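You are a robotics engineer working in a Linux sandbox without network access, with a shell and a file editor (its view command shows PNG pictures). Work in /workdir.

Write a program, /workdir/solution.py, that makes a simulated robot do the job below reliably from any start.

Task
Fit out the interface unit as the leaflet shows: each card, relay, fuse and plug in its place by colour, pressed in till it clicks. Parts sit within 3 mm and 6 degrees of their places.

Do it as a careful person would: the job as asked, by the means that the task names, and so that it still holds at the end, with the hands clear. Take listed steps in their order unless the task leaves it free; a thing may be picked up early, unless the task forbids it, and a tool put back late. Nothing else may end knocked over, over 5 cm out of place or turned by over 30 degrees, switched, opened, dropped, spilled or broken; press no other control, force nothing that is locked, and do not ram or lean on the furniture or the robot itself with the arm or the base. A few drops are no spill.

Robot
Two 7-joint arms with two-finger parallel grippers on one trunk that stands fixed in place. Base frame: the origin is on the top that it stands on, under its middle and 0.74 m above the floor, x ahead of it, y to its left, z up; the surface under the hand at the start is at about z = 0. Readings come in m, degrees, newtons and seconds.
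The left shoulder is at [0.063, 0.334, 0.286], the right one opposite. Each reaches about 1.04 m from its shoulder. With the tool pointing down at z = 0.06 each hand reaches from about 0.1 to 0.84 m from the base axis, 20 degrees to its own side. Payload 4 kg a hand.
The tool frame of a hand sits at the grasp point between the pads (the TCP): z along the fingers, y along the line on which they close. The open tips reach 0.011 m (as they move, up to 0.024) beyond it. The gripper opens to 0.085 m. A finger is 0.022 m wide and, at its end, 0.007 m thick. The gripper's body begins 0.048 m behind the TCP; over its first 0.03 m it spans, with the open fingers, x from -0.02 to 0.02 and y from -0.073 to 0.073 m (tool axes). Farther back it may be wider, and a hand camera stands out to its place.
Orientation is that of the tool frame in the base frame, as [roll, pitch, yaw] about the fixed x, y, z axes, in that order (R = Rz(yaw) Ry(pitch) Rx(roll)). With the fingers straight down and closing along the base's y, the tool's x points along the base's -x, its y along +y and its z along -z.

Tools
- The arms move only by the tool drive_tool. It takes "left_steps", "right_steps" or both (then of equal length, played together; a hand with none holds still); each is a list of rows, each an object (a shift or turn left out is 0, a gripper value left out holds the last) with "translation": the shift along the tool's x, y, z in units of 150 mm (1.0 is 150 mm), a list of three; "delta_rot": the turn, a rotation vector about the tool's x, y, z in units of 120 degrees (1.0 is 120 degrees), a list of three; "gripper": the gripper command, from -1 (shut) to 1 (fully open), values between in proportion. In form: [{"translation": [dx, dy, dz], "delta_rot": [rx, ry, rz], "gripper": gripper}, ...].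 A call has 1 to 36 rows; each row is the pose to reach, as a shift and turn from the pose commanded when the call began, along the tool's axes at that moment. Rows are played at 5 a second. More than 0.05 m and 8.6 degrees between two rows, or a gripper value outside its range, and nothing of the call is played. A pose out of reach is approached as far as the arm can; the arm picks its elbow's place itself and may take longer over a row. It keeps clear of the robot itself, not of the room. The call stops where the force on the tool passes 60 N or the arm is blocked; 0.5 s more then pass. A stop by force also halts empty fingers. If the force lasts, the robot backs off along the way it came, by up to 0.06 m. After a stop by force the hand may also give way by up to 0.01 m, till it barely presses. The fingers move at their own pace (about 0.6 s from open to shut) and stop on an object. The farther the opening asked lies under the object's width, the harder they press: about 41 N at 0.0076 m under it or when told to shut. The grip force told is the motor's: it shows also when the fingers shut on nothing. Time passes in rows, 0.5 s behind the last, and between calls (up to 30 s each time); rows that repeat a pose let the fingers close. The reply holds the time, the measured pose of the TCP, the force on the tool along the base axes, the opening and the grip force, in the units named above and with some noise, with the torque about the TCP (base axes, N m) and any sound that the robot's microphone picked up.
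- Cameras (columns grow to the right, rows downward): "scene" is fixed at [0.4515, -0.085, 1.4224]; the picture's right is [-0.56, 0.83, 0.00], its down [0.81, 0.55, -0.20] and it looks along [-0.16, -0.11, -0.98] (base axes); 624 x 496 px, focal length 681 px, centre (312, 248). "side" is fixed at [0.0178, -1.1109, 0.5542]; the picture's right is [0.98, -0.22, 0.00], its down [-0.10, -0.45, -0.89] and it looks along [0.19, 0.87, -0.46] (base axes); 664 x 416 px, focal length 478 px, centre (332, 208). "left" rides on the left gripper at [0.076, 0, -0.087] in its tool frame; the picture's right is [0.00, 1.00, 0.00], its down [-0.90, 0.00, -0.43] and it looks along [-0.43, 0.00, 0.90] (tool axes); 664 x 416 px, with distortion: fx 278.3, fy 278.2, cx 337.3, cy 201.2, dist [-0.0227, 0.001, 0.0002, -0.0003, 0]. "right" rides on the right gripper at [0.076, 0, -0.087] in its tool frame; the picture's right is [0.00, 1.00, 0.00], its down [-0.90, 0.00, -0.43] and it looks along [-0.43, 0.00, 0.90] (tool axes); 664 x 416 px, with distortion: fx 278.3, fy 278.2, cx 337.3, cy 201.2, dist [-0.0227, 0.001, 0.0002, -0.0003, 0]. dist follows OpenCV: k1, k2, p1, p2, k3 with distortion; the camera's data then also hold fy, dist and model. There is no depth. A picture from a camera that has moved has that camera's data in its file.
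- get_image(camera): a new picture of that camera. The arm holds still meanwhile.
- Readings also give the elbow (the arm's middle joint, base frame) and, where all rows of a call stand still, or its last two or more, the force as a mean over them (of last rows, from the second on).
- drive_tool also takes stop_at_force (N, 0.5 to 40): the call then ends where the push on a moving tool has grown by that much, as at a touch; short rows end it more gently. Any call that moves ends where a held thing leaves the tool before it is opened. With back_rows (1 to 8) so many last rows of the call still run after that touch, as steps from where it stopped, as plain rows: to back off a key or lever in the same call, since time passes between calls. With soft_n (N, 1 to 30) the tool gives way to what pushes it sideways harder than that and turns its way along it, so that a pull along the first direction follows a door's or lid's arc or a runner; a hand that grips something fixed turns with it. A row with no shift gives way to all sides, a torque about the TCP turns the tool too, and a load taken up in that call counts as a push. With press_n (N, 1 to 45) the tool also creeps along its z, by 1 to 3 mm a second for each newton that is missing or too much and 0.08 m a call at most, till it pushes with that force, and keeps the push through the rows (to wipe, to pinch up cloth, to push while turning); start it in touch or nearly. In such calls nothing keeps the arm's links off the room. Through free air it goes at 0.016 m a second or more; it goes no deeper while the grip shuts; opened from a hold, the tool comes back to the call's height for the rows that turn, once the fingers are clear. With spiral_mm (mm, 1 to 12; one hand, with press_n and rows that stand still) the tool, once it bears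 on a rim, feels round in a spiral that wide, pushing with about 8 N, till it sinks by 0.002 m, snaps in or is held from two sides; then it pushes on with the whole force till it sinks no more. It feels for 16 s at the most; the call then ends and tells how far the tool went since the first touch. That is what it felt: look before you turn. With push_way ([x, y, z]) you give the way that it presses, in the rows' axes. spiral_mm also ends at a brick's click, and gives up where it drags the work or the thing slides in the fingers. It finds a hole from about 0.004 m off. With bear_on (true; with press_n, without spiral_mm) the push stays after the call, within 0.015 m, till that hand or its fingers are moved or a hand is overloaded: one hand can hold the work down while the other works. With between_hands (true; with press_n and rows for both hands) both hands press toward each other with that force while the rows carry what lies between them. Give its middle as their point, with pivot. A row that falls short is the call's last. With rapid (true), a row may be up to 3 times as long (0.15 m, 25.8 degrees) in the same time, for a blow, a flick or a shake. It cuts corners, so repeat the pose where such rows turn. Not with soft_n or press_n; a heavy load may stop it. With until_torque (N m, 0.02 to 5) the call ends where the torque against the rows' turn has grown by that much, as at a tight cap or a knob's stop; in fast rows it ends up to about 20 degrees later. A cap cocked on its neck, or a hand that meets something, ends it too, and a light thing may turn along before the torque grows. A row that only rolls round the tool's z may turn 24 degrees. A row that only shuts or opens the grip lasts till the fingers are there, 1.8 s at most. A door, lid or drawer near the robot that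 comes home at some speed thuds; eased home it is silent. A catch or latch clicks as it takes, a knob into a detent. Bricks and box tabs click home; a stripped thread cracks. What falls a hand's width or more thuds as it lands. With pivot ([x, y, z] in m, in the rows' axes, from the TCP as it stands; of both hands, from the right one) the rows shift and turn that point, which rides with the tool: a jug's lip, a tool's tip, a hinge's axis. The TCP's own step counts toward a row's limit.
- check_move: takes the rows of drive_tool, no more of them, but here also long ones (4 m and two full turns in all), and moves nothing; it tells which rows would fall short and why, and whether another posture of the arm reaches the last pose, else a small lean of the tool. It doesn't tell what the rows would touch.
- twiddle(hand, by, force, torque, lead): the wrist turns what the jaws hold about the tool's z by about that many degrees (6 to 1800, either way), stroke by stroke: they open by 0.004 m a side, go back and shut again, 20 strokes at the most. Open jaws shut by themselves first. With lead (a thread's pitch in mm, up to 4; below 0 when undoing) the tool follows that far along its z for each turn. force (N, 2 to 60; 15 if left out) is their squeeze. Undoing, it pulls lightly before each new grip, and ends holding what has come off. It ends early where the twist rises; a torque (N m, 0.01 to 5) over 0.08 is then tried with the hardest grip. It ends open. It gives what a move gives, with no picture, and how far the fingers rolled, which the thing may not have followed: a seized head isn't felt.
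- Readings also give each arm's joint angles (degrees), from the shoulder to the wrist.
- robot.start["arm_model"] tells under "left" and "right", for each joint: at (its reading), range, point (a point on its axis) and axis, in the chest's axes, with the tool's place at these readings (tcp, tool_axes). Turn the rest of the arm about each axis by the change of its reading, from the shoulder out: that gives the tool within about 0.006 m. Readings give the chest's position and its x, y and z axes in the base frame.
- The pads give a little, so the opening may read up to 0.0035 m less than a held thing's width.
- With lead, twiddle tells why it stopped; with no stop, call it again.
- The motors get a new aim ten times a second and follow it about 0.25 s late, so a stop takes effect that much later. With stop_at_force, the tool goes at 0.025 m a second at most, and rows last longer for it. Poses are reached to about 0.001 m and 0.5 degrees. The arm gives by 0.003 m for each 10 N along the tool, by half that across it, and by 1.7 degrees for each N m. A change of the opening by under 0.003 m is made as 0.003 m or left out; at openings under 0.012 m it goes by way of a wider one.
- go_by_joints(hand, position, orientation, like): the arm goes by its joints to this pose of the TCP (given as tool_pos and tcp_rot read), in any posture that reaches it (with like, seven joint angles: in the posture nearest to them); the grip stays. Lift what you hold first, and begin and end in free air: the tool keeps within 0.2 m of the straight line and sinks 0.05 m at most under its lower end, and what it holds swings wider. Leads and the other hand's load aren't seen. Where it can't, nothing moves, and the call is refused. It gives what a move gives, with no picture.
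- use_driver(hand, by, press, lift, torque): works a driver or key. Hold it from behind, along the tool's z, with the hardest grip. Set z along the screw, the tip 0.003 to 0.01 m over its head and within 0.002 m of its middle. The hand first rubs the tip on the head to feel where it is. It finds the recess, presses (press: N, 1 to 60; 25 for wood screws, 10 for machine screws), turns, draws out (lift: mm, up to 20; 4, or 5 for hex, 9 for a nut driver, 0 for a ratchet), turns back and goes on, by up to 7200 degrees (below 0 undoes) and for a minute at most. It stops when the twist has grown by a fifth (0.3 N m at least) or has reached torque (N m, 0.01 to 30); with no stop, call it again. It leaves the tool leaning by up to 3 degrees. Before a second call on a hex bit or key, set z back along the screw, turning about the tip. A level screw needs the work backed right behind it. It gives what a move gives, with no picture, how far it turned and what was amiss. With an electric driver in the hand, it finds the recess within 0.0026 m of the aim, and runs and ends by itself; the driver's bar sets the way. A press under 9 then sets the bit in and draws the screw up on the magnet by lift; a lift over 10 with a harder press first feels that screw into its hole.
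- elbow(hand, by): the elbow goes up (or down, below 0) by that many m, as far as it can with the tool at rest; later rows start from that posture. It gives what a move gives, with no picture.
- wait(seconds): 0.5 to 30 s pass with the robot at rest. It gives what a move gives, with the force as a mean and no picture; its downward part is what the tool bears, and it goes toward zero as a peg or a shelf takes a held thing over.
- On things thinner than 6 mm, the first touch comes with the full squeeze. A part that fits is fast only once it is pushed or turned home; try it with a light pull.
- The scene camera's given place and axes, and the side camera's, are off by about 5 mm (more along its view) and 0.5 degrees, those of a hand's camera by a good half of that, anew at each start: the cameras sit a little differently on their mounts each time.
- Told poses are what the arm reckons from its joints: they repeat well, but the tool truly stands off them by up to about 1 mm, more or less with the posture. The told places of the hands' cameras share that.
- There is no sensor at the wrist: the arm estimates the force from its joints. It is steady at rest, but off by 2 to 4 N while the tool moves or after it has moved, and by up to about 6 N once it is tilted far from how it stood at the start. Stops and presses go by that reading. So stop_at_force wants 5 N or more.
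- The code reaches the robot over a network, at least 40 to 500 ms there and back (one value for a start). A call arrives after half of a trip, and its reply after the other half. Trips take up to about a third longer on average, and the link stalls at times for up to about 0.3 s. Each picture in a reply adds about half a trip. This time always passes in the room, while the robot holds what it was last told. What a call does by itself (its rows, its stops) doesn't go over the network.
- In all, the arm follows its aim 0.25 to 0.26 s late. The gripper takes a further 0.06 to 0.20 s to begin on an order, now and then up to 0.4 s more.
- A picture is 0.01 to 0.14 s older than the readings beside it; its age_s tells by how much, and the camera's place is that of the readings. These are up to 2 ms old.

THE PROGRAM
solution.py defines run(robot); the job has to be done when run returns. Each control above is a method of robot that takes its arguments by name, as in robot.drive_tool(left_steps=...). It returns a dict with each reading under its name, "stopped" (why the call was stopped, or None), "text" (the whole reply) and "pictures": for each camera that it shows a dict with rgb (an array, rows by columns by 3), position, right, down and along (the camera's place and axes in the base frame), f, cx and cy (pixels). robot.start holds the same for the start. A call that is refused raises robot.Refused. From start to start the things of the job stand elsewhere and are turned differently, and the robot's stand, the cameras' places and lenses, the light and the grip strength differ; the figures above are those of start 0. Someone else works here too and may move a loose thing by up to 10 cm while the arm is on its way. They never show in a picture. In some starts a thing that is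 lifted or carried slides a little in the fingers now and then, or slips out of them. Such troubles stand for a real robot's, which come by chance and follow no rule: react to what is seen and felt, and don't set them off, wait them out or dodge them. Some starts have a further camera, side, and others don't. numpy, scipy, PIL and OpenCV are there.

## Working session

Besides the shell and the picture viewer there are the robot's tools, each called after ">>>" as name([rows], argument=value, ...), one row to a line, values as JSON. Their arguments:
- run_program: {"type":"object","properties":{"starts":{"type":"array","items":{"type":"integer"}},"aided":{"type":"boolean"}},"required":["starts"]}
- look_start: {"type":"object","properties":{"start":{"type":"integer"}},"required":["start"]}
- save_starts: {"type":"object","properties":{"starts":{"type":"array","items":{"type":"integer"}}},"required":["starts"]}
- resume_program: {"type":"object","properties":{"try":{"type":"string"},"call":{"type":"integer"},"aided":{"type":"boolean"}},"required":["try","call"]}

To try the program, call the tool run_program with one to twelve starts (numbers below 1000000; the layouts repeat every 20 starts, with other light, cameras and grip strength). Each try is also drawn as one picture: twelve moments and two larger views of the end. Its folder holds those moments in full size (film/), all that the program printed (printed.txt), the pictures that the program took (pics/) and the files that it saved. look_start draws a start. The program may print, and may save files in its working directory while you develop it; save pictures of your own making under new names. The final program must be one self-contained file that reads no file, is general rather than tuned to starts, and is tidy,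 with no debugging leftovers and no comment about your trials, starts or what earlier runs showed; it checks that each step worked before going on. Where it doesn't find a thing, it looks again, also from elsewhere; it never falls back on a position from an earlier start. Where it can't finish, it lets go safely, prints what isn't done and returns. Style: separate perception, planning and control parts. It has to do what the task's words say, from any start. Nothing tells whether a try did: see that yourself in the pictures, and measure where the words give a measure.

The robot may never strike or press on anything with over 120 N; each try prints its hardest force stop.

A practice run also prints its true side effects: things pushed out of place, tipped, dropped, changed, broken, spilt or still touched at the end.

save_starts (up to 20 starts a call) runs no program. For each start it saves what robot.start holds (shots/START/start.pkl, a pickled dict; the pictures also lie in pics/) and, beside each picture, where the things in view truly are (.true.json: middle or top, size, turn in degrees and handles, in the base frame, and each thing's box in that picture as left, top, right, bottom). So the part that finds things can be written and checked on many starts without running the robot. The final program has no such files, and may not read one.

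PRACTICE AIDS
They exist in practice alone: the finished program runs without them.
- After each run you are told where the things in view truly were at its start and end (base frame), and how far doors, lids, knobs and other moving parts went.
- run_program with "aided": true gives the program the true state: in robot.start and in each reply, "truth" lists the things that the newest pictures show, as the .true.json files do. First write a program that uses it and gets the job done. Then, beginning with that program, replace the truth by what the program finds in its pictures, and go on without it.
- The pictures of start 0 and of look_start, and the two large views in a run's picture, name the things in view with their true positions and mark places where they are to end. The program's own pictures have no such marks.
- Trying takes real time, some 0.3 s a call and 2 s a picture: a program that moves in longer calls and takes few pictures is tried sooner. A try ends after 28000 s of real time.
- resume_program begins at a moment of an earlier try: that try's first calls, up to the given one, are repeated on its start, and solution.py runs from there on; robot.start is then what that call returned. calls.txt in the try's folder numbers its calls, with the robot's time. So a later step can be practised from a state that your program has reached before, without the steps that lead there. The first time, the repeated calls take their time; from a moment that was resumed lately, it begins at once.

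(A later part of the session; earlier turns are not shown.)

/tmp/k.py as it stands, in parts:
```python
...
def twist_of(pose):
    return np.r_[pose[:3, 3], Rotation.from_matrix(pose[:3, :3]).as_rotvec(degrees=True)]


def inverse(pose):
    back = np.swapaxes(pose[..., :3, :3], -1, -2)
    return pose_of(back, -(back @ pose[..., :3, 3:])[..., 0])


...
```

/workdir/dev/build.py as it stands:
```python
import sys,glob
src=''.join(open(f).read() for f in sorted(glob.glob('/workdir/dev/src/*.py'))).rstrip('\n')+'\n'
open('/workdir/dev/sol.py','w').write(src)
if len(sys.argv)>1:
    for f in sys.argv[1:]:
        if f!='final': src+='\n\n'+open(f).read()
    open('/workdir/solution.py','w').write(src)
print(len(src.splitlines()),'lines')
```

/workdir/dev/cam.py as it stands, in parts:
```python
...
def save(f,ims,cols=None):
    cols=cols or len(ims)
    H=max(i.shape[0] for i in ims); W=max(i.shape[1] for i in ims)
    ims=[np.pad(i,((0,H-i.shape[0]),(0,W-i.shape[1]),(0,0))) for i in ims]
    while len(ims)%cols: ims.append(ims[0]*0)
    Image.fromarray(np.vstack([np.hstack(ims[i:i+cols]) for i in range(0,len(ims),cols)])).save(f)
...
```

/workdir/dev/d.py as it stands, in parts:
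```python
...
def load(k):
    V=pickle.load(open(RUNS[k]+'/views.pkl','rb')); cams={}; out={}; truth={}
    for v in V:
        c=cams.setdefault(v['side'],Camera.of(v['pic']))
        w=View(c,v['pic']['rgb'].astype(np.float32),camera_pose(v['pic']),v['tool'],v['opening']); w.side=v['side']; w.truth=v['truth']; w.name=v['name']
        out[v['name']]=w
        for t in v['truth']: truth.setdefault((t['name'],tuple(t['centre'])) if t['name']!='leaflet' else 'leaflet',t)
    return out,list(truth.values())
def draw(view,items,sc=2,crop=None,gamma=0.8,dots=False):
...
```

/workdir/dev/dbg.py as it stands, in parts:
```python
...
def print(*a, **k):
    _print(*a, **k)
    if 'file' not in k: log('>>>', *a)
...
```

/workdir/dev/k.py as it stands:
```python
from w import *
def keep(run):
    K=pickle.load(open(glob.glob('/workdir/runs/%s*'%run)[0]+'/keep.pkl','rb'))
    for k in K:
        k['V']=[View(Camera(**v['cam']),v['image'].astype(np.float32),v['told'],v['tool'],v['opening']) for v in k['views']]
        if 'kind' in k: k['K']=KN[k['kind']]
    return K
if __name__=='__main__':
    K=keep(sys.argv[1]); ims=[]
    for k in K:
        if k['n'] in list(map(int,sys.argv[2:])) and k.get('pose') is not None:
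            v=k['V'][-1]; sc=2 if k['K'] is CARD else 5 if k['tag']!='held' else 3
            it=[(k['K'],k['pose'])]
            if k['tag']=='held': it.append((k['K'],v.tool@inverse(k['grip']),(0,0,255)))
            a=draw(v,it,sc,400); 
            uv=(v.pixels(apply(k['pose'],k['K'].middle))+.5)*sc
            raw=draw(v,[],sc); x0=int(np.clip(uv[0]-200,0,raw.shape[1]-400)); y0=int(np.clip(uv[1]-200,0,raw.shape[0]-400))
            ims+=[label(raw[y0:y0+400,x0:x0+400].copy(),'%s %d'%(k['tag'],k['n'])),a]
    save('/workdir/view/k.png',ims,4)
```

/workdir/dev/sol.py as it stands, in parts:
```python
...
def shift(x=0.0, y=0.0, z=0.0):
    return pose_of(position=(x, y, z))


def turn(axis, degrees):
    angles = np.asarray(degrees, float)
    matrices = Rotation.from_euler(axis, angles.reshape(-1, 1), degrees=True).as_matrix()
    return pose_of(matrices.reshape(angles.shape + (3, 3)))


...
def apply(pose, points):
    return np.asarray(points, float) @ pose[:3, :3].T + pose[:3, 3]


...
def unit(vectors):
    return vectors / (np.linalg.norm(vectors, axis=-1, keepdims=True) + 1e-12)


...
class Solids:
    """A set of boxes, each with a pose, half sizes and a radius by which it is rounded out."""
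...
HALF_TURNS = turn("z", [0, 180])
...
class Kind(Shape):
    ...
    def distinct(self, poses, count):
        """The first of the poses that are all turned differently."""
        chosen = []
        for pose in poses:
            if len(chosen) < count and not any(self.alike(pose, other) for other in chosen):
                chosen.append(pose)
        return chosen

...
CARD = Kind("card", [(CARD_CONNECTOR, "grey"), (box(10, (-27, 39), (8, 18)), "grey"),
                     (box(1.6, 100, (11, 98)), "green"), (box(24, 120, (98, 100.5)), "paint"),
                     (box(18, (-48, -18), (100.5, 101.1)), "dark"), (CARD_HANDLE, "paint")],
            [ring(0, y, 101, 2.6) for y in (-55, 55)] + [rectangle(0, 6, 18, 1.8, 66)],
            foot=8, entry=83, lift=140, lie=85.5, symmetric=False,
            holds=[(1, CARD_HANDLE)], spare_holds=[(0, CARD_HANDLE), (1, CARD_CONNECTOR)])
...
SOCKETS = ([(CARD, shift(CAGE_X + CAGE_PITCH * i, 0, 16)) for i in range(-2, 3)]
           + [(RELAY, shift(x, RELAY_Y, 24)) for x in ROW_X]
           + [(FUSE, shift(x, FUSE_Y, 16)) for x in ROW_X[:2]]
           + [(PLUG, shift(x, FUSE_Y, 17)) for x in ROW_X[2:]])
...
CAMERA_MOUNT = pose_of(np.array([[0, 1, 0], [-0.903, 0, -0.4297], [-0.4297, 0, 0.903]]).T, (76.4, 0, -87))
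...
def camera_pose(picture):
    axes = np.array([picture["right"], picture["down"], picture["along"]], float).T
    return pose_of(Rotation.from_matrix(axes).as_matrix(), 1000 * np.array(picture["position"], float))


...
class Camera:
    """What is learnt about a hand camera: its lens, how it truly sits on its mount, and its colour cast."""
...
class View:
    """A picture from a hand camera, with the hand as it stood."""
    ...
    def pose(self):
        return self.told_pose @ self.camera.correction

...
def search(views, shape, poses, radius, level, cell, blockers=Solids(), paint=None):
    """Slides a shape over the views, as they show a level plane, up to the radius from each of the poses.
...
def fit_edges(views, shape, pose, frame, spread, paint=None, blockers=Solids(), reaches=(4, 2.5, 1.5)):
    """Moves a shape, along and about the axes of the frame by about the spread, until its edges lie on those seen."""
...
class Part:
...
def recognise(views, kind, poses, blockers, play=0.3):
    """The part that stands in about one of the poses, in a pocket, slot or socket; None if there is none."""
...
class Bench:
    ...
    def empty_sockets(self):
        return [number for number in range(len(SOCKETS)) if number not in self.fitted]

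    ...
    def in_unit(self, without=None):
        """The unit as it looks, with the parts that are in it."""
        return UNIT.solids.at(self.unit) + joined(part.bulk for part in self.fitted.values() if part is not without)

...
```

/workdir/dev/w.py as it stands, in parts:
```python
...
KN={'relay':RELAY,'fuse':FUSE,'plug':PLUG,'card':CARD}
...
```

View /workdir/view/k.png

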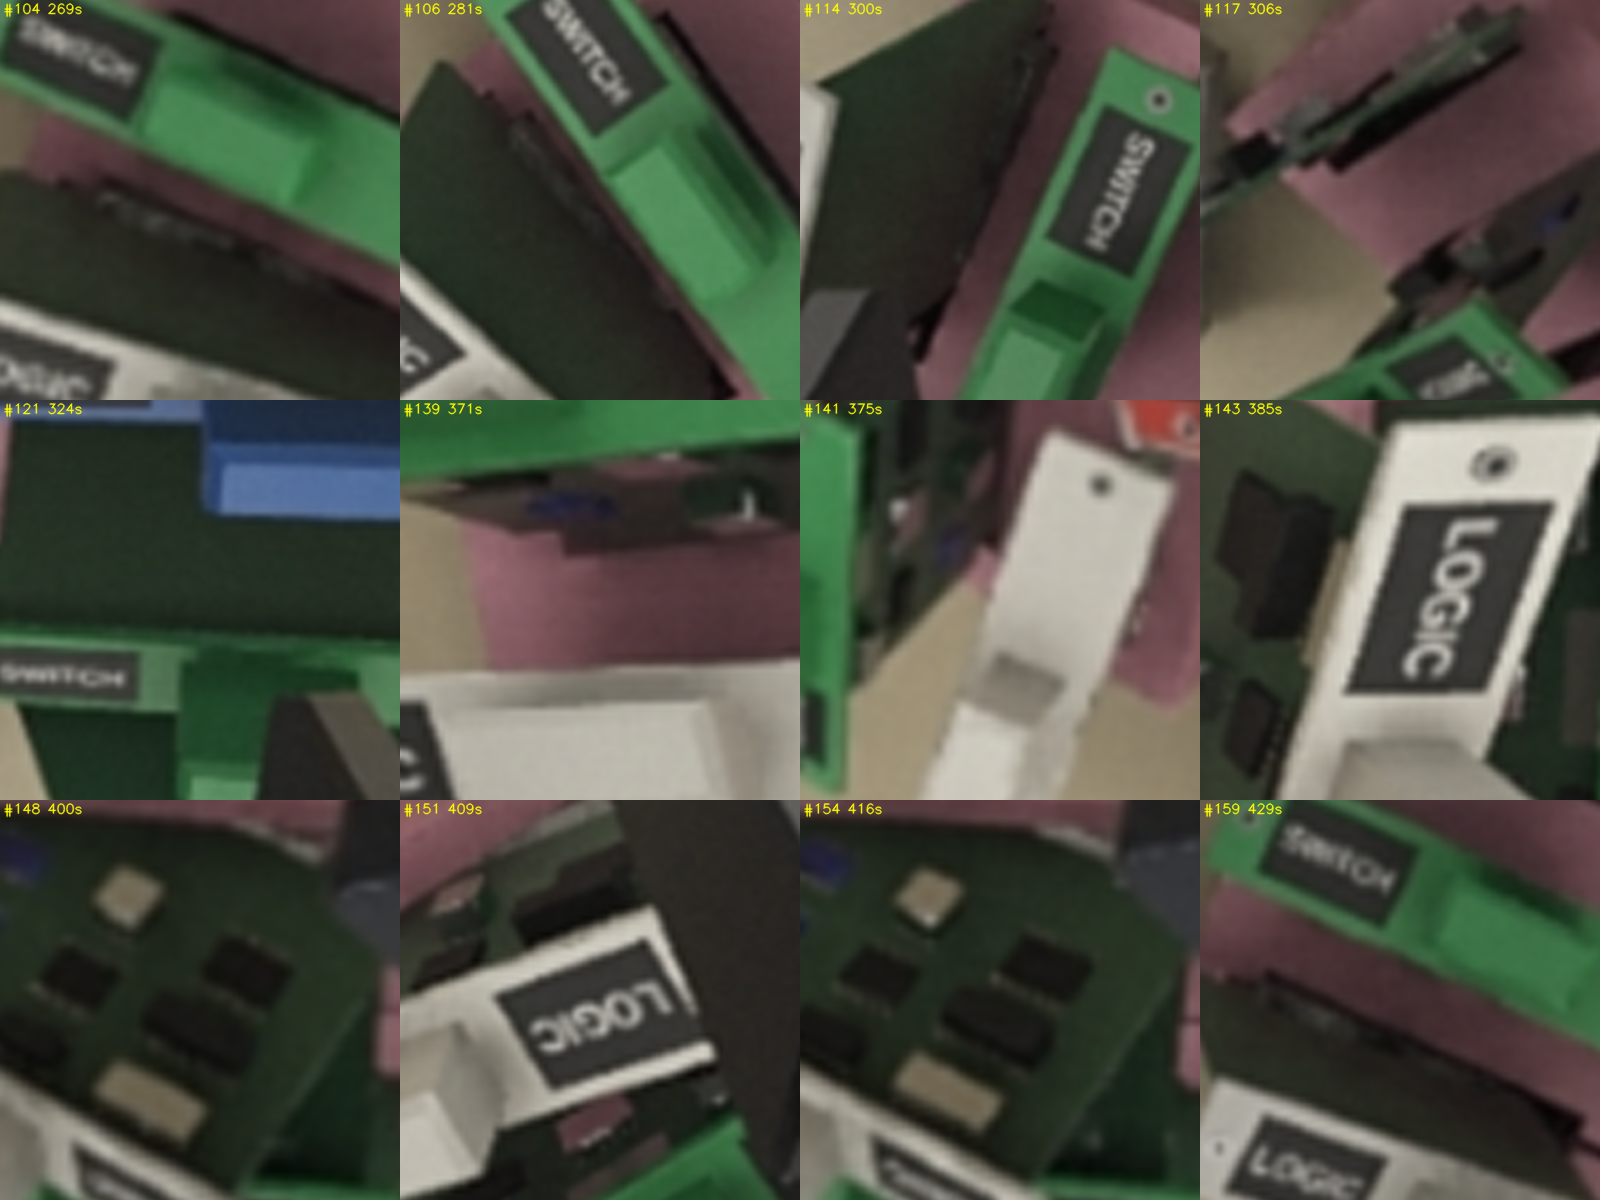

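```bash
cd /workdir && cat dev/src/22_fit.py; cat dev/w.py
```

```text
# ======================================================================================================================
# Perception: fitting a model to the edges in pictures
# ======================================================================================================================

MOUNT_SPREAD = np.array([2, 2, 2, 0.2, 0.2, 0.2])


@dataclass
class Fit:
    """A fitted pose, with three shares that tell how far to trust it."""
    pose: np.ndarray
    seen: float = 0.0        # of the model's edges, those in view
    support: float = 0.0     # of the edges in view, those that showed
    agreement: float = 0.0   # of the surface in view, what has the right colour

    @property
    def merit(self):
        return self.support * self.agreement


def edge_samples(view, shape, pose, blockers):
    """Points along the edges that should show in the view, their normals in the picture, and their share of all."""
    ends = apply(pose, shape.edges)
    spans = np.diff(view.pixels(ends), axis=1)[:, 0]
    counts = np.clip(np.linalg.norm(spans, axis=1) / 3, 0, 40).round().astype(int)
    edge = np.repeat(np.arange(len(ends)), counts)
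    along = (np.arange(len(edge)) - (np.cumsum(counts) - counts)[edge] + 0.75) / (counts[edge] + 0.5)
    points = ends[edge, 0] + (ends[edge, 1] - ends[edge, 0]) * along[:, None]
    facing = ~shape.solids.at(pose).hide(view.eye, points)
    points, edge = points[facing], edge[facing]
    seen = view.sees(points, blockers, 6)
    return points[seen], unit(spans[edge[seen]]) @ [[0, 1], [-1, 0]], seen.sum() / max(len(seen), 1)


def nearest_edges(view, pixels, normals, reach):
    """How far along its normal each pixel is from an edge in the picture, and how distinct that edge is (0 to 1)."""
    steps = np.arange(-reach - 1, reach + 1.01, 0.5)
    lines = pixels[:, None] + normals[:, None] * steps[:, None]
    tangents = (normals @ [[0, 1], [-1, 0]])[:, None]
    strips = np.concatenate([lines + side * tangents for side in (-1, 0, 1)], axis=1)
    profiles = np.mean(np.split(view.sample(view.image, strips, cv2.INTER_CUBIC), 3, axis=1), 0)
    slopes = np.linalg.norm(profiles[:, 2:] - profiles[:, :-2], axis=-1) / np.sqrt(3)
    before, here, after, steps = slopes[:, :-2], slopes[:, 1:-1], slopes[:, 2:], steps[2:-2]
    merits = ((here >= before) & (here > after) & (here > 2.5)) * np.sqrt(here) * np.exp(-1.4 * (steps / reach) ** 2)
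    best = np.arange(len(pixels)), merits.argmax(1)
    offsets = steps[best[1]] + 0.25 * (before - after)[best] / np.minimum((before - 2 * here + after)[best], -1e-6)
    return offsets, ramp(here[best], 2, 10) * (merits[best] > 0)


def fit_edges(views, shape, pose, frame, spread, paint=None, blockers=Solids(), reaches=(4, 2.5, 1.5)):
    """Moves a shape, along and about the axes of the frame by about the spread, until its edges lie on those seen."""
    spread = np.asarray(spread, float)
    free = np.flatnonzero(spread)
    state, result = np.zeros(6), Fit(pose)

    def place(values):
        return frame @ twist(values) @ inverse(frame) @ pose

    for reach in reaches:
        current, targets, shares = place(state), [], []
        for view in views:
            points, normals, share = edge_samples(view, shape, current, blockers)
            shares.append(share)
            if len(points):
                offsets, weights = nearest_edges(view, view.pixels(points), normals, reach)
                goals = (view.pixels(points) * normals).sum(1) + offsets
                targets.append((view, apply(inverse(current), points), normals, goals, weights))
        if not targets:
            break

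        def errors(values):
            moved = place(values)
            return np.concatenate([(view.pixels(apply(moved, points)) * normals).sum(1) - goals
                                   for view, points, normals, goals, _ in targets])

        start, weights = errors(state), np.concatenate([target[-1] for target in targets])
        slopes = np.array([errors(state + 0.01 * np.eye(6)[i]) - start for i in free]).T / 0.01
        prior, step = np.diag(spread[free] ** -2.0), np.zeros(len(free))
        for scale in reach * np.array([0.8, 0.6, 0.4, 0.3, 0.3, 0.3]):
            weighted = slopes.T * weights / (1 + ((start + slopes @ step) / scale) ** 2) ** 2
            step = np.linalg.solve(weighted @ slopes + prior, -weighted @ start - prior @ state[free])
        state[free] += step
        support = np.mean(weights * np.exp(-((start + slopes @ step) / 0.7) ** 2))
        result = Fit(place(state), max(shares), support)
    result.agreement = agreement(views, shape, result.pose, paint, blockers)
    return result


def fit_upright(views, shape, pose, slide, swivel, rise=0.0, lean=0.0, **options):
    """Fits a shape that rests on something level: it may slide, swivel, rise and lean by about so much."""
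    return fit_edges(views, shape, pose, shift(*pose[:3, 3]), (slide, slide, rise, lean, lean, swivel), **options)


def correct_mount(views, fits):
    """Corrects the mount of the views' camera so that its fits of the unit agree on one level pose.

    Returns that pose, and by how many pixels the views still disagree with it.
    """
    camera, points = views[0].camera, UNIT.edges.reshape(-1, 3)
    seen = [points[view.sees(apply(fit.pose, points))][::6] for view, fit in zip(views, fits)]
    targets = [view.pixels(apply(fit.pose, own)) for view, fit, own in zip(views, fits, seen)]

    def errors(values):
        camera.correction = twist(values[3:])
        return np.concatenate([(view.pixels(apply(flat_pose(*values[:3]), own)) - target).ravel()
                               for view, own, target in zip(views, seen, targets)] + [values[3:] / MOUNT_SPREAD])

    first = fits[0].pose
    values = least_squares(errors, np.r_[first[:2, 3], heading(first), np.zeros(6)], loss="soft_l1").x
    return flat_pose(*values[:3]), np.sqrt(np.mean(errors(values)[:-6] ** 2))


from d import *
KN={'relay':RELAY,'fuse':FUSE,'plug':PLUG,'card':CARD}
WANT=['red','white','yellow','green','blue','orange','purple','purple','orange','pink','teal','green','green']
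class FakeRobot:
    def __init__(s,k):
        s.start=pickle.load(open('/workdir/shots/%d/start.pkl'%k,'rb'))
def true_part(t):
    kind=KN[t['name'].split()[-1]]; col=t['name'].split()[0]; c=np.array(t['centre'])*1000
    if t['tilt']>45:
        yaw=t['yaw']+(0 if kind is RELAY else 180)
        return Part(kind,col,flat_pose(c[0],c[1],yaw)@kind.lyings[0],True)
    return Part(kind,col,shift(z=6 if kind is CARD else 16-kind.foot)@tpose(t))
def world(k):
    V,T,U=loadc(k)
    g=lambda n:tpose([t for t in T if t['name']==n][0])
    b=Bench(U,g('leaflet')@shift(0,-96.5),g('relay holder'),g('red plug-in card'),[true_part(t) for t in T if t['name'].split()[-1] in KN],{},Solids())
    r=FakeRobot(k)
    return b,[Arm(r,s) for s in ('left','right')]
```

```bash
cd /workdir && cat > dev/q1.py <<'E'
from k import *
K=keep('053_start267')
b=[k for k in K if k['tag']=='bench' and any(p[1]=='white' and p[4] for p in k['parts'])][0]
p=[p for p in b['parts'] if p[1]=='white'][0]
print(b['n'], twist_of(inverse(b['rack'])@p[2]), p[2][:3,3])
print([(k['n'],len(k['V']),k['pose'] is not None) for k in K if k['tag']=='stray'][:12])
E
cd dev && python3 q1.py
```

```text
bash: 12365 Killed                     python3 q1.py
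```

```bash
cd /workdir && ls -la runs/053_start267/keep.pkl; df -h /workdir | tail -1; cat > dev/q1.py <<'E'
from w import *
K=pickle.load(open('/workdir/runs/053_start267/keep.pkl','rb'))
b=[k for k in K if k['tag']=='bench' and any(p[1]=='white' and p[4] for p in k['parts'])][0]
p=[p for p in b['parts'] if p[1]=='white'][0]
print(b['n'], twist_of(inverse(b['rack'])@p[2]), p[2][:3,3])
print([(k['n'],len(k['views']),k['pose'] is not None) for k in K if k['tag']=='stray'][:12])
small=[k for k in K if k['n']<=200 or k is b]
pickle.dump(small,open('/workdir/dev/k267.pkl','wb'))
E
cd dev && python3 q1.py; cat src/21_colour.py src/20_view.py
```

```text
-rw-r--r-- 1 agent agent 462399358 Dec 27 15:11 runs/053_start267/keep.pkl
/dev/vda        252G   12G   70G  15% /
2021 [ 76.38 -20.76  16.    19.71  31.86 174.85] [153.93  64.65  16.  ]
[(121, 3, False), (148, 3, False), (157, 3, False), (164, 3, False), (171, 3, False), (192, 3, False), (199, 3, False), (206, 3, False), (216, 3, False), (251, 3, False), (257, 3, False), (264, 3, False)]
# ======================================================================================================================
# Perception: colours, and searching for a shape by them
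# ======================================================================================================================

BENCH_TINT = np.array([0.05, 0.0, -0.11])   # log of the bench top's red, green and blue over its green, in white light
# For each paint: its hue, by how much the light may change that, and the saturation from which on a pixel is clearly
# not the bench or something grey.
PAINTS = {"red": (2, 12, 0.4), "orange": (27, 12, 0.45), "yellow": (51, 12, 0.45), "green": (128, 17, 0.18),
          "teal": (183, 12, 0.2), "blue": (218, 12, 0.35), "purple": (263, 12, 0.2), "pink": (334, 12, 0.36),
          "rose": (336, 12, 0.16)}


def balance_camera(view):
    """Takes the camera's colour cast from the commonest tint on the bench."""
    spots = np.array([(x, y, 0.0) for x in range(0, 440, 5) for y in range(-450, 450, 5)])
    samples = view.sample(view.image, view.pixels(spots[view.sees(spots, ROBOT_BULK)])[None])[0]
    logs = np.log(samples[samples.max(1) < max(250, np.percentile(samples.max(1), 20))] + 1)
    tints = (logs - logs[:, 1:2])[logs[:, 1] > np.median(logs[:, 1]) - 0.3]
    crowds = [np.sum(np.linalg.norm(tints - tint, axis=1) < 0.04) for tint in tints[::20]]
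    nearby = np.linalg.norm(tints - tints[::20][np.argmax(crowds)], axis=1) < 0.05
    view.camera.gains = np.exp(BENCH_TINT - tints[nearby].mean(0))


def likeness(view, finish):
    """For each pixel, how much it looks like the finish (or like any one of a tuple of them), from 0 to 1."""
    if finish not in view.likenesses:
        hue, saturation, brightness = view.colours()
        if isinstance(finish, tuple):
            values = np.max([likeness(view, one) for one in finish], axis=0)
        elif finish == "dark":
            values = ramp(brightness, 0.65, 0.48) * ramp(saturation, 0.45, 0.3)
        elif finish == "ink":
            values = np.maximum(ramp(brightness, 0.8, 0.65), ramp(saturation, 0.2, 0.3))
        elif finish in ("grey", "white"):
            least = (0.5, 0.62) if finish == "grey" else (0.85, 1.0)
            values = ramp(saturation, 0.105, 0.07) * ramp(brightness, *least)
        elif finish == "bench":
            values = ramp(np.abs(hue - 42), 25, 15) * ramp(saturation, 0.07, 0.105) * ramp(saturation, 0.3, 0.22)
        else:
            middle, leeway, least = PAINTS[finish]
            astray = np.abs((hue - middle + 180) % 360 - 180)
            values = ramp(astray, leeway + 9, leeway) * ramp(saturation, 0.7 * least, least)
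        view.likenesses[finish] = np.rint(255 * values).astype(np.uint8)
    return view.likenesses[finish] * np.float32(1 / 255)


def agreement(views, shape, pose, paint, blockers=Solids()):
    """The share of the shape's visible surface that has the colours it should have."""
    points, normals, areas, boxes = shape.solids.at(pose).surface()
    matching = total = 0.0
    for view in views:
        weights = areas * ramp((unit(view.eye - points) * normals).sum(1), 0.2, 1)
        weights[weights > 0] *= view.sees(points[weights > 0], blockers + shape.solids.at(pose))
        for i, finish in enumerate(shape.finishes):
            if finish:
                image = likeness(view, paint if finish == "paint" else finish)
                values = view.sample(image, view.pixels(points)[None])[0]
                matching, total = matching + values @ (weights * (boxes == i)), total + weights @ (boxes == i)
    return matching / (total + 1.0)


def silhouette(solids, eye, level, origin, cell, size):
    """The boxes as the eye sees them on a level plane: for each cell the index of the nearest box, or -1."""
    corners = solids.corners()
    cells = (eye + (corners - eye) * (level - eye[2]) / (corners[..., 2:] - eye[2]))[..., :2] - origin
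    image = np.zeros((size, size), np.uint8)
    order = np.lexsort((-np.linalg.norm(solids.poses[:, :3, 3] - eye, axis=1), corners[..., 2].max(1).round()))
    for i in order:
        cv2.fillConvexPoly(image, cv2.convexHull((cells[i] * 16 / cell).astype(np.int32)), int(i) + 1, shift=4)
    return image.astype(int) - 1


def search(views, shape, poses, radius, level, cell, blockers=Solids(), paint=None):
    """Slides a shape over the views, as they show a level plane, up to the radius from each of the poses.

    Returns the best match for each pose, best first, with the area (square mm) whose colours speak for it less the
    area that speaks against it.
    """
    finishes = [paint if finish == "paint" else finish for finish in shape.finishes]
    corners = np.concatenate([shape.solids.at(pose).corners().reshape(-1, 3) for pose in poses])
    centre = (corners.min(0) + corners.max(0))[:2] / 2
    half = int(1.2 * np.abs(corners[:, :2] - centre).max() / cell) + 6
    slack = np.ceil(np.broadcast_to(radius, 2) / cell).astype(int)
    axes = [centre[i] + cell * np.arange(-half - slack[i], half + slack[i] + 1) for i in range(2)]
    spots = np.stack([*np.meshgrid(*axes), np.full((len(axes[1]), len(axes[0])), level)], axis=-1)
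    scores = np.zeros((len(poses), 2 * slack[1] + 1, 2 * slack[0] + 1), np.float32)
    for view in views:
        seen = view.sees(spots.reshape(-1, 3), blockers).reshape(spots.shape[:2]).astype(np.float32)
        pixels = view.pixels(spots)
        maps = {finish: view.sample(likeness(view, finish), pixels) * seen for finish in set(finishes) - {None}}
        for score, pose in zip(scores, poses):
            drawn = silhouette(shape.solids.at(pose), view.eye, level, centre - half * cell, cell, 2 * half + 1)
            for finish, values in maps.items():
                mask = np.array([own == finish for own in finishes] + [False], np.float32)[drawn]
                score += cv2.matchTemplate(2 * values - seen, mask, cv2.TM_CCORR)
            if paint:
                covered = (drawn >= 0).astype(np.float32)
                rim = cv2.dilate(covered, np.ones((9, 9))) - covered
                score -= cv2.matchTemplate(maps[paint], rim, cv2.TM_CCORR)
    offsets = [(np.unravel_index(score.argmax(), score.shape)[::-1] - slack) * cell for score in scores]
    return sorted(((score.max() * cell ** 2 / len(views), shift(*offset) @ pose)
                   for score, offset, pose in zip(scores, offsets, poses)), key=lambda match: -match[0])


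def search_widely(views, shape, pose, radius, swivel, level, **options):
    """A wide search for a large shape, and finer ones from there, where the shape's perspective is right."""
    pose = search(views, shape, swivelled(pose, np.arange(-swivel, swivel + 1, 5)), radius, level, 5, **options)[0][1]
    pose = search(views, shape, swivelled(pose, np.arange(-8, 9, 2)), 50, level, 3, **options)[0][1]
    return search(views, shape, swivelled(pose, np.arange(-2, 2.1, 0.5)), 6, level, 2, **options)[0][1]


def unexplained(view, finish, points, lookalikes):
    """How much the view shows the finish at each point, where no known thing with that finish is in line with it."""
    values = view.sample(cv2.blur(likeness(view, finish), (3, 3)), view.pixels(points))
    values[values > 0] *= np.isinf(lookalikes.depths(view.eye, points[values > 0]))
    return values


def paint_centre(views, finish, place, size, blockers, lookalikes):
    """The middle of the space near a place that has the finish in all views; None if there is no such space."""
    cells = place + size * np.array(list(itertools.product(np.linspace(-1, 1, 31), repeat=3)))
    cells = cells[cells[:, 2] > 0]
    seen = np.array([view.sees(cells, blockers) for view in views])
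    values = np.array([unexplained(view, finish, cells[None], lookalikes)[0] for view in views])
    weights = np.where(seen, 0.1 + 0.9 * values, 0.5).prod(0) * ((values * seen > 0.3).sum(0) > 1)
    if weights.sum() < 1:
        return None
    centre = place
    for reach in size * np.array([1.5, 0.9, 0.7, 0.7]):
        centre = np.average(cells, 0, weights * np.exp(-(np.linalg.norm(cells - centre, axis=1) / reach) ** 4) + 1e-9)
    return centre


def search_freely(views, kind, colour, centre, blockers, lookalikes):
    """Poses, best first, in which a part that is turned any way about the centre explains the colours in the views."""
    finishes = [colour if finish == "paint" else finish for finish in kind.finishes]
    disc = np.array([(x, y, 0) for x in range(-11, 12) for y in range(-11, 12) if np.hypot(x, y) < 11.5])
    rays = []
    for view in views:
        points = centre + disc @ view.pose[:3, :3].T * kind.height / 13
        points = points[view.sees(points)]
        values = [2 * view.sample(cv2.blur(likeness(view, finish), (3, 3)), view.pixels(points)[None])[0] - 1
                  if finish else np.zeros(len(points)) for finish in finishes]
        worth = np.array([0.4 if finish in ("dark", "grey") else 1.0 for finish in finishes])[:, None]
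        worth = worth * np.where(np.isinf(lookalikes.depths(view.eye, points)) | (np.array(values) < 0), 1, 0.2)
        rays.append((view.eye, points - view.eye, blockers.depths(view.eye, points), values * worth))

    def score(poses):
        total = 0
        for eye, ways, limits, values in rays:
            entries = kind.solids.at(poses[:, None]).entries(eye, ways).reshape(len(poses), len(values), -1)
            total += (values[entries.argmin(1), np.arange(len(ways))] * (entries.min(1) < limits)).sum(1)
        return total

    dice = np.random.default_rng(0)
    turns = Rotation.from_quat(dice.normal(size=(1200, 4))).as_matrix()
    poses = pose_of(turns, centre) @ shift(*-kind.heart)
    scores = np.concatenate([score(some) for some in np.array_split(poses, 40)])
    for count, spread in ((50, 1.0), (40, 0.8), (30, 0.6), (20, 0.5), (14, 0.4), (10, 0.3), (8, 0.2), (8, 0.15)):
        best, poses, scores = kind.distinct(poses[np.argsort(-scores)], count), [], []
        for pose in best:
            steps = dice.normal(size=(30, 6)) * spread * np.repeat([kind.height / 11, 12], 3)
            tried = np.r_[pose[None], pose @ shift(*kind.heart) @ twist(steps) @ shift(*-kind.heart)]
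            values = score(tried)
            poses.append(tried[values.argmax()])
            scores.append(values.max())
        poses, scores = np.array(poses), np.array(scores)
    return poses[np.argsort(-scores)]


# ======================================================================================================================
# Perception: pictures
# ======================================================================================================================


def camera_pose(picture):
    axes = np.array([picture["right"], picture["down"], picture["along"]], float).T
    return pose_of(Rotation.from_matrix(axes).as_matrix(), 1000 * np.array(picture["position"], float))


@dataclass(eq=False)
class Camera:
    """What is learnt about a hand camera: its lens, how it truly sits on its mount, and its colour cast."""
    focal: np.ndarray
    centre: np.ndarray
    distortion: np.ndarray
    size: np.ndarray
    correction: np.ndarray = field(default_factory=lambda: np.eye(4))
    gains: np.ndarray = field(default_factory=lambda: np.ones(3))

    @classmethod
    def of(cls, picture):
        return cls(np.array([picture["f"], picture.get("fy", picture["f"])]),
                   np.array([picture["cx"], picture["cy"]]) - 0.5, np.array(picture.get("dist", np.zeros(5))),
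                   np.array(picture["rgb"].shape[1::-1]))

    def pixels(self, points):
        """Where points given in the camera's frame show; those far outside the picture are kept outside."""
        x, y = np.moveaxis(np.clip(points[..., :2] / np.maximum(points[..., 2:], 1e-3), -2, 2), -1, 0)
        k1, k2, p1, p2, k3 = self.distortion
        r2 = x * x + y * y
        stretch = 1 + r2 * (k1 + r2 * (k2 + r2 * k3))
        return self.centre + self.focal * np.stack([x * stretch + 2 * p1 * x * y + p2 * (r2 + 2 * x * x),
                                                    y * stretch + 2 * p2 * x * y + p1 * (r2 + 2 * y * y)], axis=-1)

    def frames(self, pixels, border=0):
        return ((pixels >= border) & (pixels <= self.size - 1 - border)).all(-1)


@dataclass(eq=False)
class View:
    """A picture from a hand camera, with the hand as it stood."""
    camera: Camera
    image: np.ndarray
    told_pose: np.ndarray
    tool: np.ndarray
    opening: float
    likenesses: dict = field(default_factory=dict)

    @property
    def pose(self):
        return self.told_pose @ self.camera.correction

    @property
    def eye(self):
        return self.pose[:3, 3]

    @cached_property
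    def hand(self):
        return (fingers(self.opening) + finger_links(self.opening)).at(self.tool)

    def colours(self):
        """Hue, saturation and brightness of each pixel, with the colour cast and the exposure taken out."""
        smooth = cv2.GaussianBlur(self.image.astype(np.float32), (0, 0), 0.6) * self.camera.gains.astype(np.float32)
        hue, saturation, brightness = cv2.split(cv2.cvtColor(smooth, cv2.COLOR_RGB2HSV))
        return hue, saturation, brightness / np.percentile(brightness[::4, ::4], 75)

    def pixels(self, points):
        return self.camera.pixels(apply(inverse(self.pose), points))

    def sample(self, image, pixels, smooth=cv2.INTER_LINEAR):
        return cv2.remap(np.asarray(image, np.float32), pixels.astype(np.float32), None, smooth)

    def sees(self, points, blockers=Solids(), border=3):
        """For each point, whether it is in the picture and hidden neither by the hand nor by the blockers."""
        seen = self.camera.frames(self.pixels(points), border)
        seen[seen] = ~(self.hand.grown(1.5) + blockers).hide(self.eye, points[seen])
        return seen
```

```bash
cd /workdir && cat > dev/q2.py <<'E'
from track import *
import time
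def load(run, n0, n1):
    d=glob.glob('/workdir/runs/%s*'%run)[0]
    K=pickle.load(open(d+'/keep.pkl','rb'))
    cams={v['cam']['focal'][0]:v['cam'] for k in K for v in k['views']}
    b=[k for k in K if k['tag']=='bench' and k['n']<=n1][-1]
    del K
    calls=[l.split() for l in open(d+'/calls.txt') if 'get_image' in l]
    pics=sorted((f for f in os.listdir(d+'/pics') if f.endswith('.png') and not f.startswith('000')),key=lambda f:int(f.split('_')[0]))
    out=[]
    for c,f in zip(calls,pics):
        if n0<=int(c[0])<=n1:
            p=json.load(open(d+'/pics/'+f[:-4]+'.json')); rgb=np.array(Image.open(d+'/pics/'+f).convert('RGB'))
            told=camera_pose(p); cam=min(cams.values(),key=lambda c:abs(c['focal'][0]-p['f']))
            out.append((int(c[0]),dict(cam=cam,image=rgb,told=told)))
    return out,b
cases=[('053_start266',536,'fuse','pink',9),('053_start265',612,'fuse','teal',10),('053_start269',781,'plug','green',12),('053_start265',314,'relay','orange',5),('053_start265',400,'relay','purple',7),('053_start270',2012,'plug','green',11),('053_start265',192,'card','yellow',2),('053_start269',290,'card','blue',4)]
res=[]
for run,n,kind,col,num in cases:
    V,b=load(run,n-40,n+12); print(run,n,[v[0] for v in V]); res.append((run,n,kind,col,num,V,b))
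pickle.dump(res,open('/workdir/dev/sock.pkl','wb'))
E
cd dev && python3 q2.py; tail -45 ../runs/053_start265/log.txt | grep -vE "move short|top " | cut -c1-160; awk '{split($2,a,"#"); if (a[2]>=1060 && a[2]<=1150) print}' ../runs/053_start265/log.txt | grep -v locate | cut -c1-160
```

```text
053_start266 536 [506, 513, 523, 525, 527, 529, 532, 534, 536, 539, 545, 547]
053_start265 612 [583, 589, 598, 601, 604, 606, 608, 610, 612, 615, 621]
053_start269 781 [745, 754, 757, 760, 762, 764, 767, 773, 775, 777, 779, 781, 783, 785, 788, 791]
053_start265 314 [274, 286, 289, 291, 293, 296, 298, 300, 302, 304, 306, 308, 310, 312, 314, 317, 325]
053_start265 400 [366, 372, 382, 385, 387, 389, 392, 394, 396, 398, 400, 403, 409]
053_start270 2012 [1978, 1980, 1982, 1984, 1987, 1989, 1991, 1993, 1996, 1998, 2000, 2003, 2005, 2007, 2009, 2012, 2015, 2021]
053_start265 192 [154, 164, 167, 169, 171, 173, 176, 178, 180, 182, 184, 187, 190, 192, 195, 201]
053_start269 290 [252, 254, 256, 258, 260, 263, 266, 268, 270, 272, 274, 277, 279, 281, 283, 286, 288, 290, 293, 299]
3139.4 #1203   press 26.0  [ 0.1  0.9 -2.9] z 160.5 F [-3.4, -5.6, 24.8] w 0.0 None 
3149.0 #1210   press 26.0  [ 0.4  0.9 -1.4] z 92.5 F [-4.5, -6.2, 25.4] w 0.0 None 
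3157.3 #1216   press 26.0  [ 0.7  1.1 -0.8] z 93.0 F [-4.3, -7.3, 25.1] w 0.0 None 
3165.7 #1222   press 26.0  [ 1.   0.7 -2. ] z 92.8 F [-6.2, -6.5, 26.2] w 0.0 None 
3174.2 #1228   press 26.0  [ 0.2  0.6 -1.8] z 92.8 F [-5.9, -4.4, 27.5] w 0.0 None 
3184.6 #1234   press 26.0  [ 0.5  2.1 -1.8] z 72.1 F [-3.0, -6.2, 27.2] w 0.0 None 
3192.9 #1240   press 26.0  [ 0.   1.6 -2.6] z 72.0 F [-3.8, -3.9, 26.0] w 0.0 None 
3201.3 #1246   press 26.0  [ 0.1  0.9 -1. ] z 70.7 F [-2.5, -4.6, 25.0] w 0.0 None 
3209.5 #1252   press 26.0  [ 0.2  0.4 -1.1] z 70.4 F [-2.7, -4.5, 25.1] w 0.0 None 
3215.8 #1257 inplace True red card sup 0.69 agr 0.83 seen 1.00 1.7 0.2
3215.8 #1257 inplace True white card sup 0.66 agr 0.80 seen 1.00 0.5 0.5
3215.8 #1257 inplace True yellow card sup 0.68 agr 0.79 seen 0.79 0.6 0.2
3215.8 #1257 inplace True green card sup 0.59 agr 0.80 seen 0.69 1.3 0.2
3215.8 #1257 inplace True blue card sup 0.58 agr 0.78 seen 0.61 0.4 0.9
3215.8 #1257 inplace True orange relay sup 0.79 agr 0.76 seen 0.62 1.3 0.4
3215.8 #1257 inplace True purple relay sup 0.73 agr 0.53 seen 0.68 1.4 0.6
3215.8 #1257 inplace False purple relay sup 0.60 agr 0.00 seen 0.10 0.3 0.0
3215.8 #1257 inplace False orange relay sup 0.00 agr 0.00 seen 0.00 0.0 0.0
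3215.8 #1257 inplace True pink fuse sup 0.61 agr 0.88 seen 0.69 1.4 0.3
3215.8 #1257 inplace False green plug sup 0.76 agr 0.99 seen 0.22 1.4 0.3
3215.8 #1257 inplace False green plug sup 0.00 agr 0.00 seen 0.00 0.0 0.0
3215.8 #1257 inplace True teal fuse sup 0.65 agr 1.00 seen 0.86 1.4 0.8
3225.3 #1259 inplace True purple relay sup 0.75 agr 0.82 seen 1.00 0.6 0.4
3225.3 #1259 inplace True orange relay sup 0.76 agr 0.74 seen 1.00 0.8 0.2
3225.3 #1259 inplace True green plug sup 0.64 agr 0.81 seen 0.95 1.2 0.3
3225.3 #1259 inplace True green plug sup 0.69 agr 0.80 seen 0.96 1.2 0.3
3230.6 #1261 >>> Done: every part has clicked in and shows in its place.
3230.6 #1261 END cpu 442 rss 301
2799.4 #1061   press 26.0  [ 0.3 -0.9 -2.8] z 92.1 F [-3.8, 4.4, 25.1] w 0.0 None 
2800.8 #1062   move short [ 0.4 -0.3 11.8] ang 0.1
2801.5 #1063   top pink fuse 12 ('left', array([279.7,  98.2,  71.7]), 60)
2808.5 #1067   press 26.0  [ 0.  -0.6 -2.9] z 72.1 F [-2.3, 1.7, 24.4] w 0.0 None 
2809.8 #1068   move short [ 0.4 -0.7  9.5] ang 0.2
2810.6 #1069 == socket 12 teal fuse STRAY left  cost 1.2 grip 1.0 w 11 tilt 29/30 cam-0.5 [279.8  58.2] cpu 417
2821.4 #1072 refit teal fuse sup 0.50 agr 0.86 seen 0.91 moved [-0.2 -4.9  0.   0.   0.  -0.9] truth None
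2828.7 #1078 held teal fuse sup 0.70 agr 0.80 seen 0.75 moved [-0.2 -0.1 -0.2 -0.   0.   0. ] truth None
2828.7 #1078  sight [-0.2  0.2  0.1]
2834.8 #1082   press 18.0  [-0.2  0.1 -1.5] z 67.8 F [-0.9, -0.6, 17.1] w 10.9 None 
2846.1 #1083   press 36.0 3 [-5.7  0.  -6.8] z 61.0 F [1.7, -0.7, 1.9] w 10.9 None  it sank and bears again, or is held from two sides; the commanded pose is no
2848.6 #1084   press 36.0  [ 0.2 -0.1 -0.3] z 60.7 F [-0.5, 2.4, 35.0] w 10.9 None 
2865.5 #1085   press 36.0 3 [0.1 0.  1.2] z 61.9 F [-3.3, 7.5, 11.0] w 10.9 None 
2868.1 #1086   press 36.0  [ 0.3 -0.2 -0.2] z 61.7 F [-5.0, 11.0, 37.5] w 10.9 None 
2884.9 #1087   press 36.0 5 [1.1 1.2 0.4] z 62.1 F [-6.0, 4.9, 7.7] w 10.9 None 
2887.5 #1088   press 45.0  [-0.4 -0.6 -1.1] z 61.0 F [-10.4, 7.7, 44.3] w 10.9 None 
2888.4 #1089   move short [3.2 1.  5.1] ang 0.8
2890.2 #1090   move short [-7.1  0.9 11.9] ang 1.7
2891.2 #1092 held teal fuse sup 0.17 agr 0.68 seen 0.76 moved [-0.  -0.5 -0.   0.  -0.  -0. ] truth None
2891.2 #1092  sight [-0.1  0.1  0.1]
2897.3 #1096   press 18.0  [ 0.3  0.1 -1.7] z 65.9 F [-0.3, 1.3, 16.6] w 11.2 None 
2901.9 #1097   press 36.0 3 [-3.3  2.1 -7.3] z 58.6 F [0.9, -1.1, 0.6] w 10.9 None  it sank and bears again, or is held from two sides; the commanded pose is no
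2904.5 #1098   press 36.0  [-1.5 -0.3 -2.2] z 56.4 F [-3.8, 3.6, 35.7] w 11.2 None 
2921.2 #1099   press 36.0 3 [-3.5  2.4 -0.6] z 55.8 F [-1.6, 3.4, 7.2] w 11.2 None 
2923.8 #1100   press 36.0  [-0.4 -1.8 -2.4] z 53.4 F [-5.8, 3.2, 35.3] w 10.9 None 
2940.6 #1101   press 36.0 5 [3.4 0.7 0.3] z 53.7 F [-8.3, 9.6, 9.7] w 11.2 None 
2943.2 #1102   press 45.0  [ 0.  -0.3 -0.3] z 53.4 F [-10.9, 13.8, 44.1] w 11.2 None 
2944.1 #1103   move short [ 4.1 -0.6  4.4] ang 0.7
2946.1 #1104   move short [-7.9  4.  11.7] ang 1.9
2947.1 #1106 held teal fuse sup 0.16 agr 0.21 seen 0.71 moved [-2.3 -0.3 -3.9 -0.   0.  -0. ] truth None
2947.1 #1106 >>> Setback: the teal fuse does not show in the fingers as it should.
3002.4 #1125 holder -76 []
3002.4 #1125 spots ('teal',) 5 [129  92  12]
3015.0 #1131 identify teal fuse 2 [129.7  92.9] ['0.68/0.76'] None
3015.0 #1131 SURVEYED missing []
3015.0 #1131 == socket 12 teal fuse loose right  cost 3.7 grip 2.1 w 11 tilt 45/45 cam+0.7 [279.8  58.2] cpu 436
3033.9 #1138 refit teal fuse sup 0.82 agr 0.91 seen 1.00 moved [ 1.1 -0.   1.5 -0.  -1.1 -0. ] truth None
3054.0 #1148 held teal fuse sup 0.72 agr 1.00 seen 0.38 moved [ 2.2 -0.1  2.2  0.   0.  -0. ] truth None
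3054.0 #1148  sight [ 0.3 -0.2  0.1]
```

```bash
cd /workdir && cat > dev/q3.py <<'E'
from track import *
import time
def stuck(views, kind, colour, seat, blockers, leans=(0,)):
    poses=np.array([seat@shift(z=h)@flip@turn('x',c)@turn('y',l) for flip in kind.distinct(HALF_TURNS,2) for c in (0,-10,10,-20,20) for l in leans for h in (2,7)])
    level=apply(seat,(0,0,kind.height))[2]-kind.height/8
    cell=max(1.0,kind.height/60)
    m=search(views,kind,poses,kind.height/5,level,cell,blockers,colour)
    fits=[fit_edges(views,kind,pose,pose@shift(*kind.heart),(3,3,3,6,6,6),paint=colour,blockers=blockers,reaches=(5,4,3,2.5,2,1.5)) for s,pose in m[:8]]
    return sorted(fits,key=lambda f:-f.merit)
def mk(v): return View(Camera(**v['cam']),v['image'].astype(np.float32),v['told'],v['told']@inverse(CAMERA_MOUNT),85.0)
def bench_of(k):
    return Bench(k['unit'],k['leaflet'],k['holder'],k['rack'],[Part(KN[a],c,p,l,s) for a,c,p,l,s in k['parts']],{i:Part(KN[a],c,p) for i,(a,c,p) in k['fitted'].items()},Solids())
if __name__=='__main__':
    res=pickle.load(open('/workdir/dev/sock.pkl','rb')); ims=[]
    for run,n,kind,col,num,V,b in res:
        kind=KN[kind]; B=bench_of(b); n2={781:(779,781),2012:(2009,2012)}.get(n)
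        vs=[v for v in V if v[0]<=n][-2:]
        views=[mk(v[1]) for v in vs]
        if n in (781,2012):
            seat=B.unit@SOCKETS[11][1]
            vs=[v for v in V if v[0] in ((775,777) if n==781 else (2009,2012))]; views=[mk(v[1]) for v in vs]
        for i in B.empty_sockets():
            if SOCKETS[i][0] is not kind: continue
            seat=B.unit@SOCKETS[i][1]; t=time.time()
            f=stuck(views,kind,col,seat,B.in_unit())
            g=recognise(views,kind,np.array([seat@shift(z=h)@flip@turn('x',c) for flip in kind.distinct(HALF_TURNS,2) for c in (0,-10,10,-20,20) for h in (0,4,8)]),B.in_unit(),4)
            print(run,n,col,i,'%.2f/%.2f'%(f[0].support,f[0].agreement),twist_of(inverse(seat)@f[0].pose).round(1),'|',g and (g.colour,twist_of(inverse(seat)@g.pose).round(1)),'%.1fs'%(time.time()-t))
            if g:
                for v in views: ims.append(draw(v,[(kind,g.pose)],2 if kind is CARD else 5,400))
    save('/workdir/view/k.png',ims[:16],4)
E
cd dev && python3 build.py >/dev/null && python3 q3.py
```

```text
053_start266 536 pink 9 0.50/0.93 [-3.2  7.2  3.6 22.8  0.  -2.2] | ('pink', array([ 2.4,  0.1, 10.7, 17.3,  0.9,  0.7])) 1.2s
053_start266 536 pink 10 0.31/0.01 [10.6  6.4  5.9 20.3 -4.1  1.7] | None 1.0s
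053_start265 612 teal 10 0.77/0.97 [-0.4  1.   7.2 21.7  0.3  0.2] | ('teal', array([-0.3,  0.9,  7.3, 21.5,  0.2,  0.2])) 1.2s
053_start269 781 green 11 0.67/0.90 [-0.4  1.8  6.3 19.7  0.9  1.4] | ('green', array([-0.5,  1.3,  7.5, 20. ,  1.7,  1.1])) 1.1s
053_start269 781 green 12 0.18/0.00 [  5.6  -8.6   2.6 -25.3   1.2   6.1] | None 0.7s
053_start265 314 orange 5 0.22/0.34 [  6.3   3.1   7.8 -24.    4.2  -2.7] | None 1.4s
053_start265 314 orange 6 0.31/0.74 [ -8.2  -0.1  -0.4 -19.3   2.8   0.1] | None 1.3s
053_start265 314 orange 7 0.33/0.18 [-9.6 16.6  4.6 -1.   0.1 -0.3] | None 1.3s
053_start265 314 orange 8 0.24/0.13 [-13.5   9.5   7.7  22.    5.8  -0.4] | None 1.3s
053_start265 400 purple 7 0.70/0.87 [2.6 3.7 7.6 8.  0.1 0.2] | ('purple', array([ 1.3,  2.9,  7.9,  5.3,  1.5, -1.7])) 1.3s
053_start265 400 purple 8 0.37/0.07 [-2.3  1.7  5.3 15.1  3.1  2.3] | None 1.2s
053_start270 2012 green 11 0.43/0.79 [  1.3   1.1  -0.7 -17.6   5.   -0.3] | ('green', array([-3.2,  0.2,  7.2, -9.7,  5.9, -0.1])) 1.1s
053_start270 2012 green 12 0.12/0.00 [  5.7   5.1   2.8 -19.6   0.2  -0.6] | None 0.6s
053_start265 192 yellow 2 0.63/0.80 [ 5.1 -2.5  4.8  0.1 -0.1 -0.5] | ('yellow', array([ 1.7, -0.7,  1.1, -0.2, -0.1, -0.3])) 3.0s
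053_start265 192 yellow 3 0.63/0.80 [-20.3  -2.5   4.8   0.1  -0.1  -0.5] | None 2.9s
053_start265 192 yellow 4 0.27/0.43 [-20.6  -6.1   3.5  -4.1   3.5 179.3] | None 2.8s
053_start269 290 blue 4 0.72/0.76 [ 0.6 -0.2  6.4  0.3 -0.5  0. ] | ('blue', array([ 0.6, -0.1,  6.4,  0.4, -0.5,  0. ])) 3.4s
```

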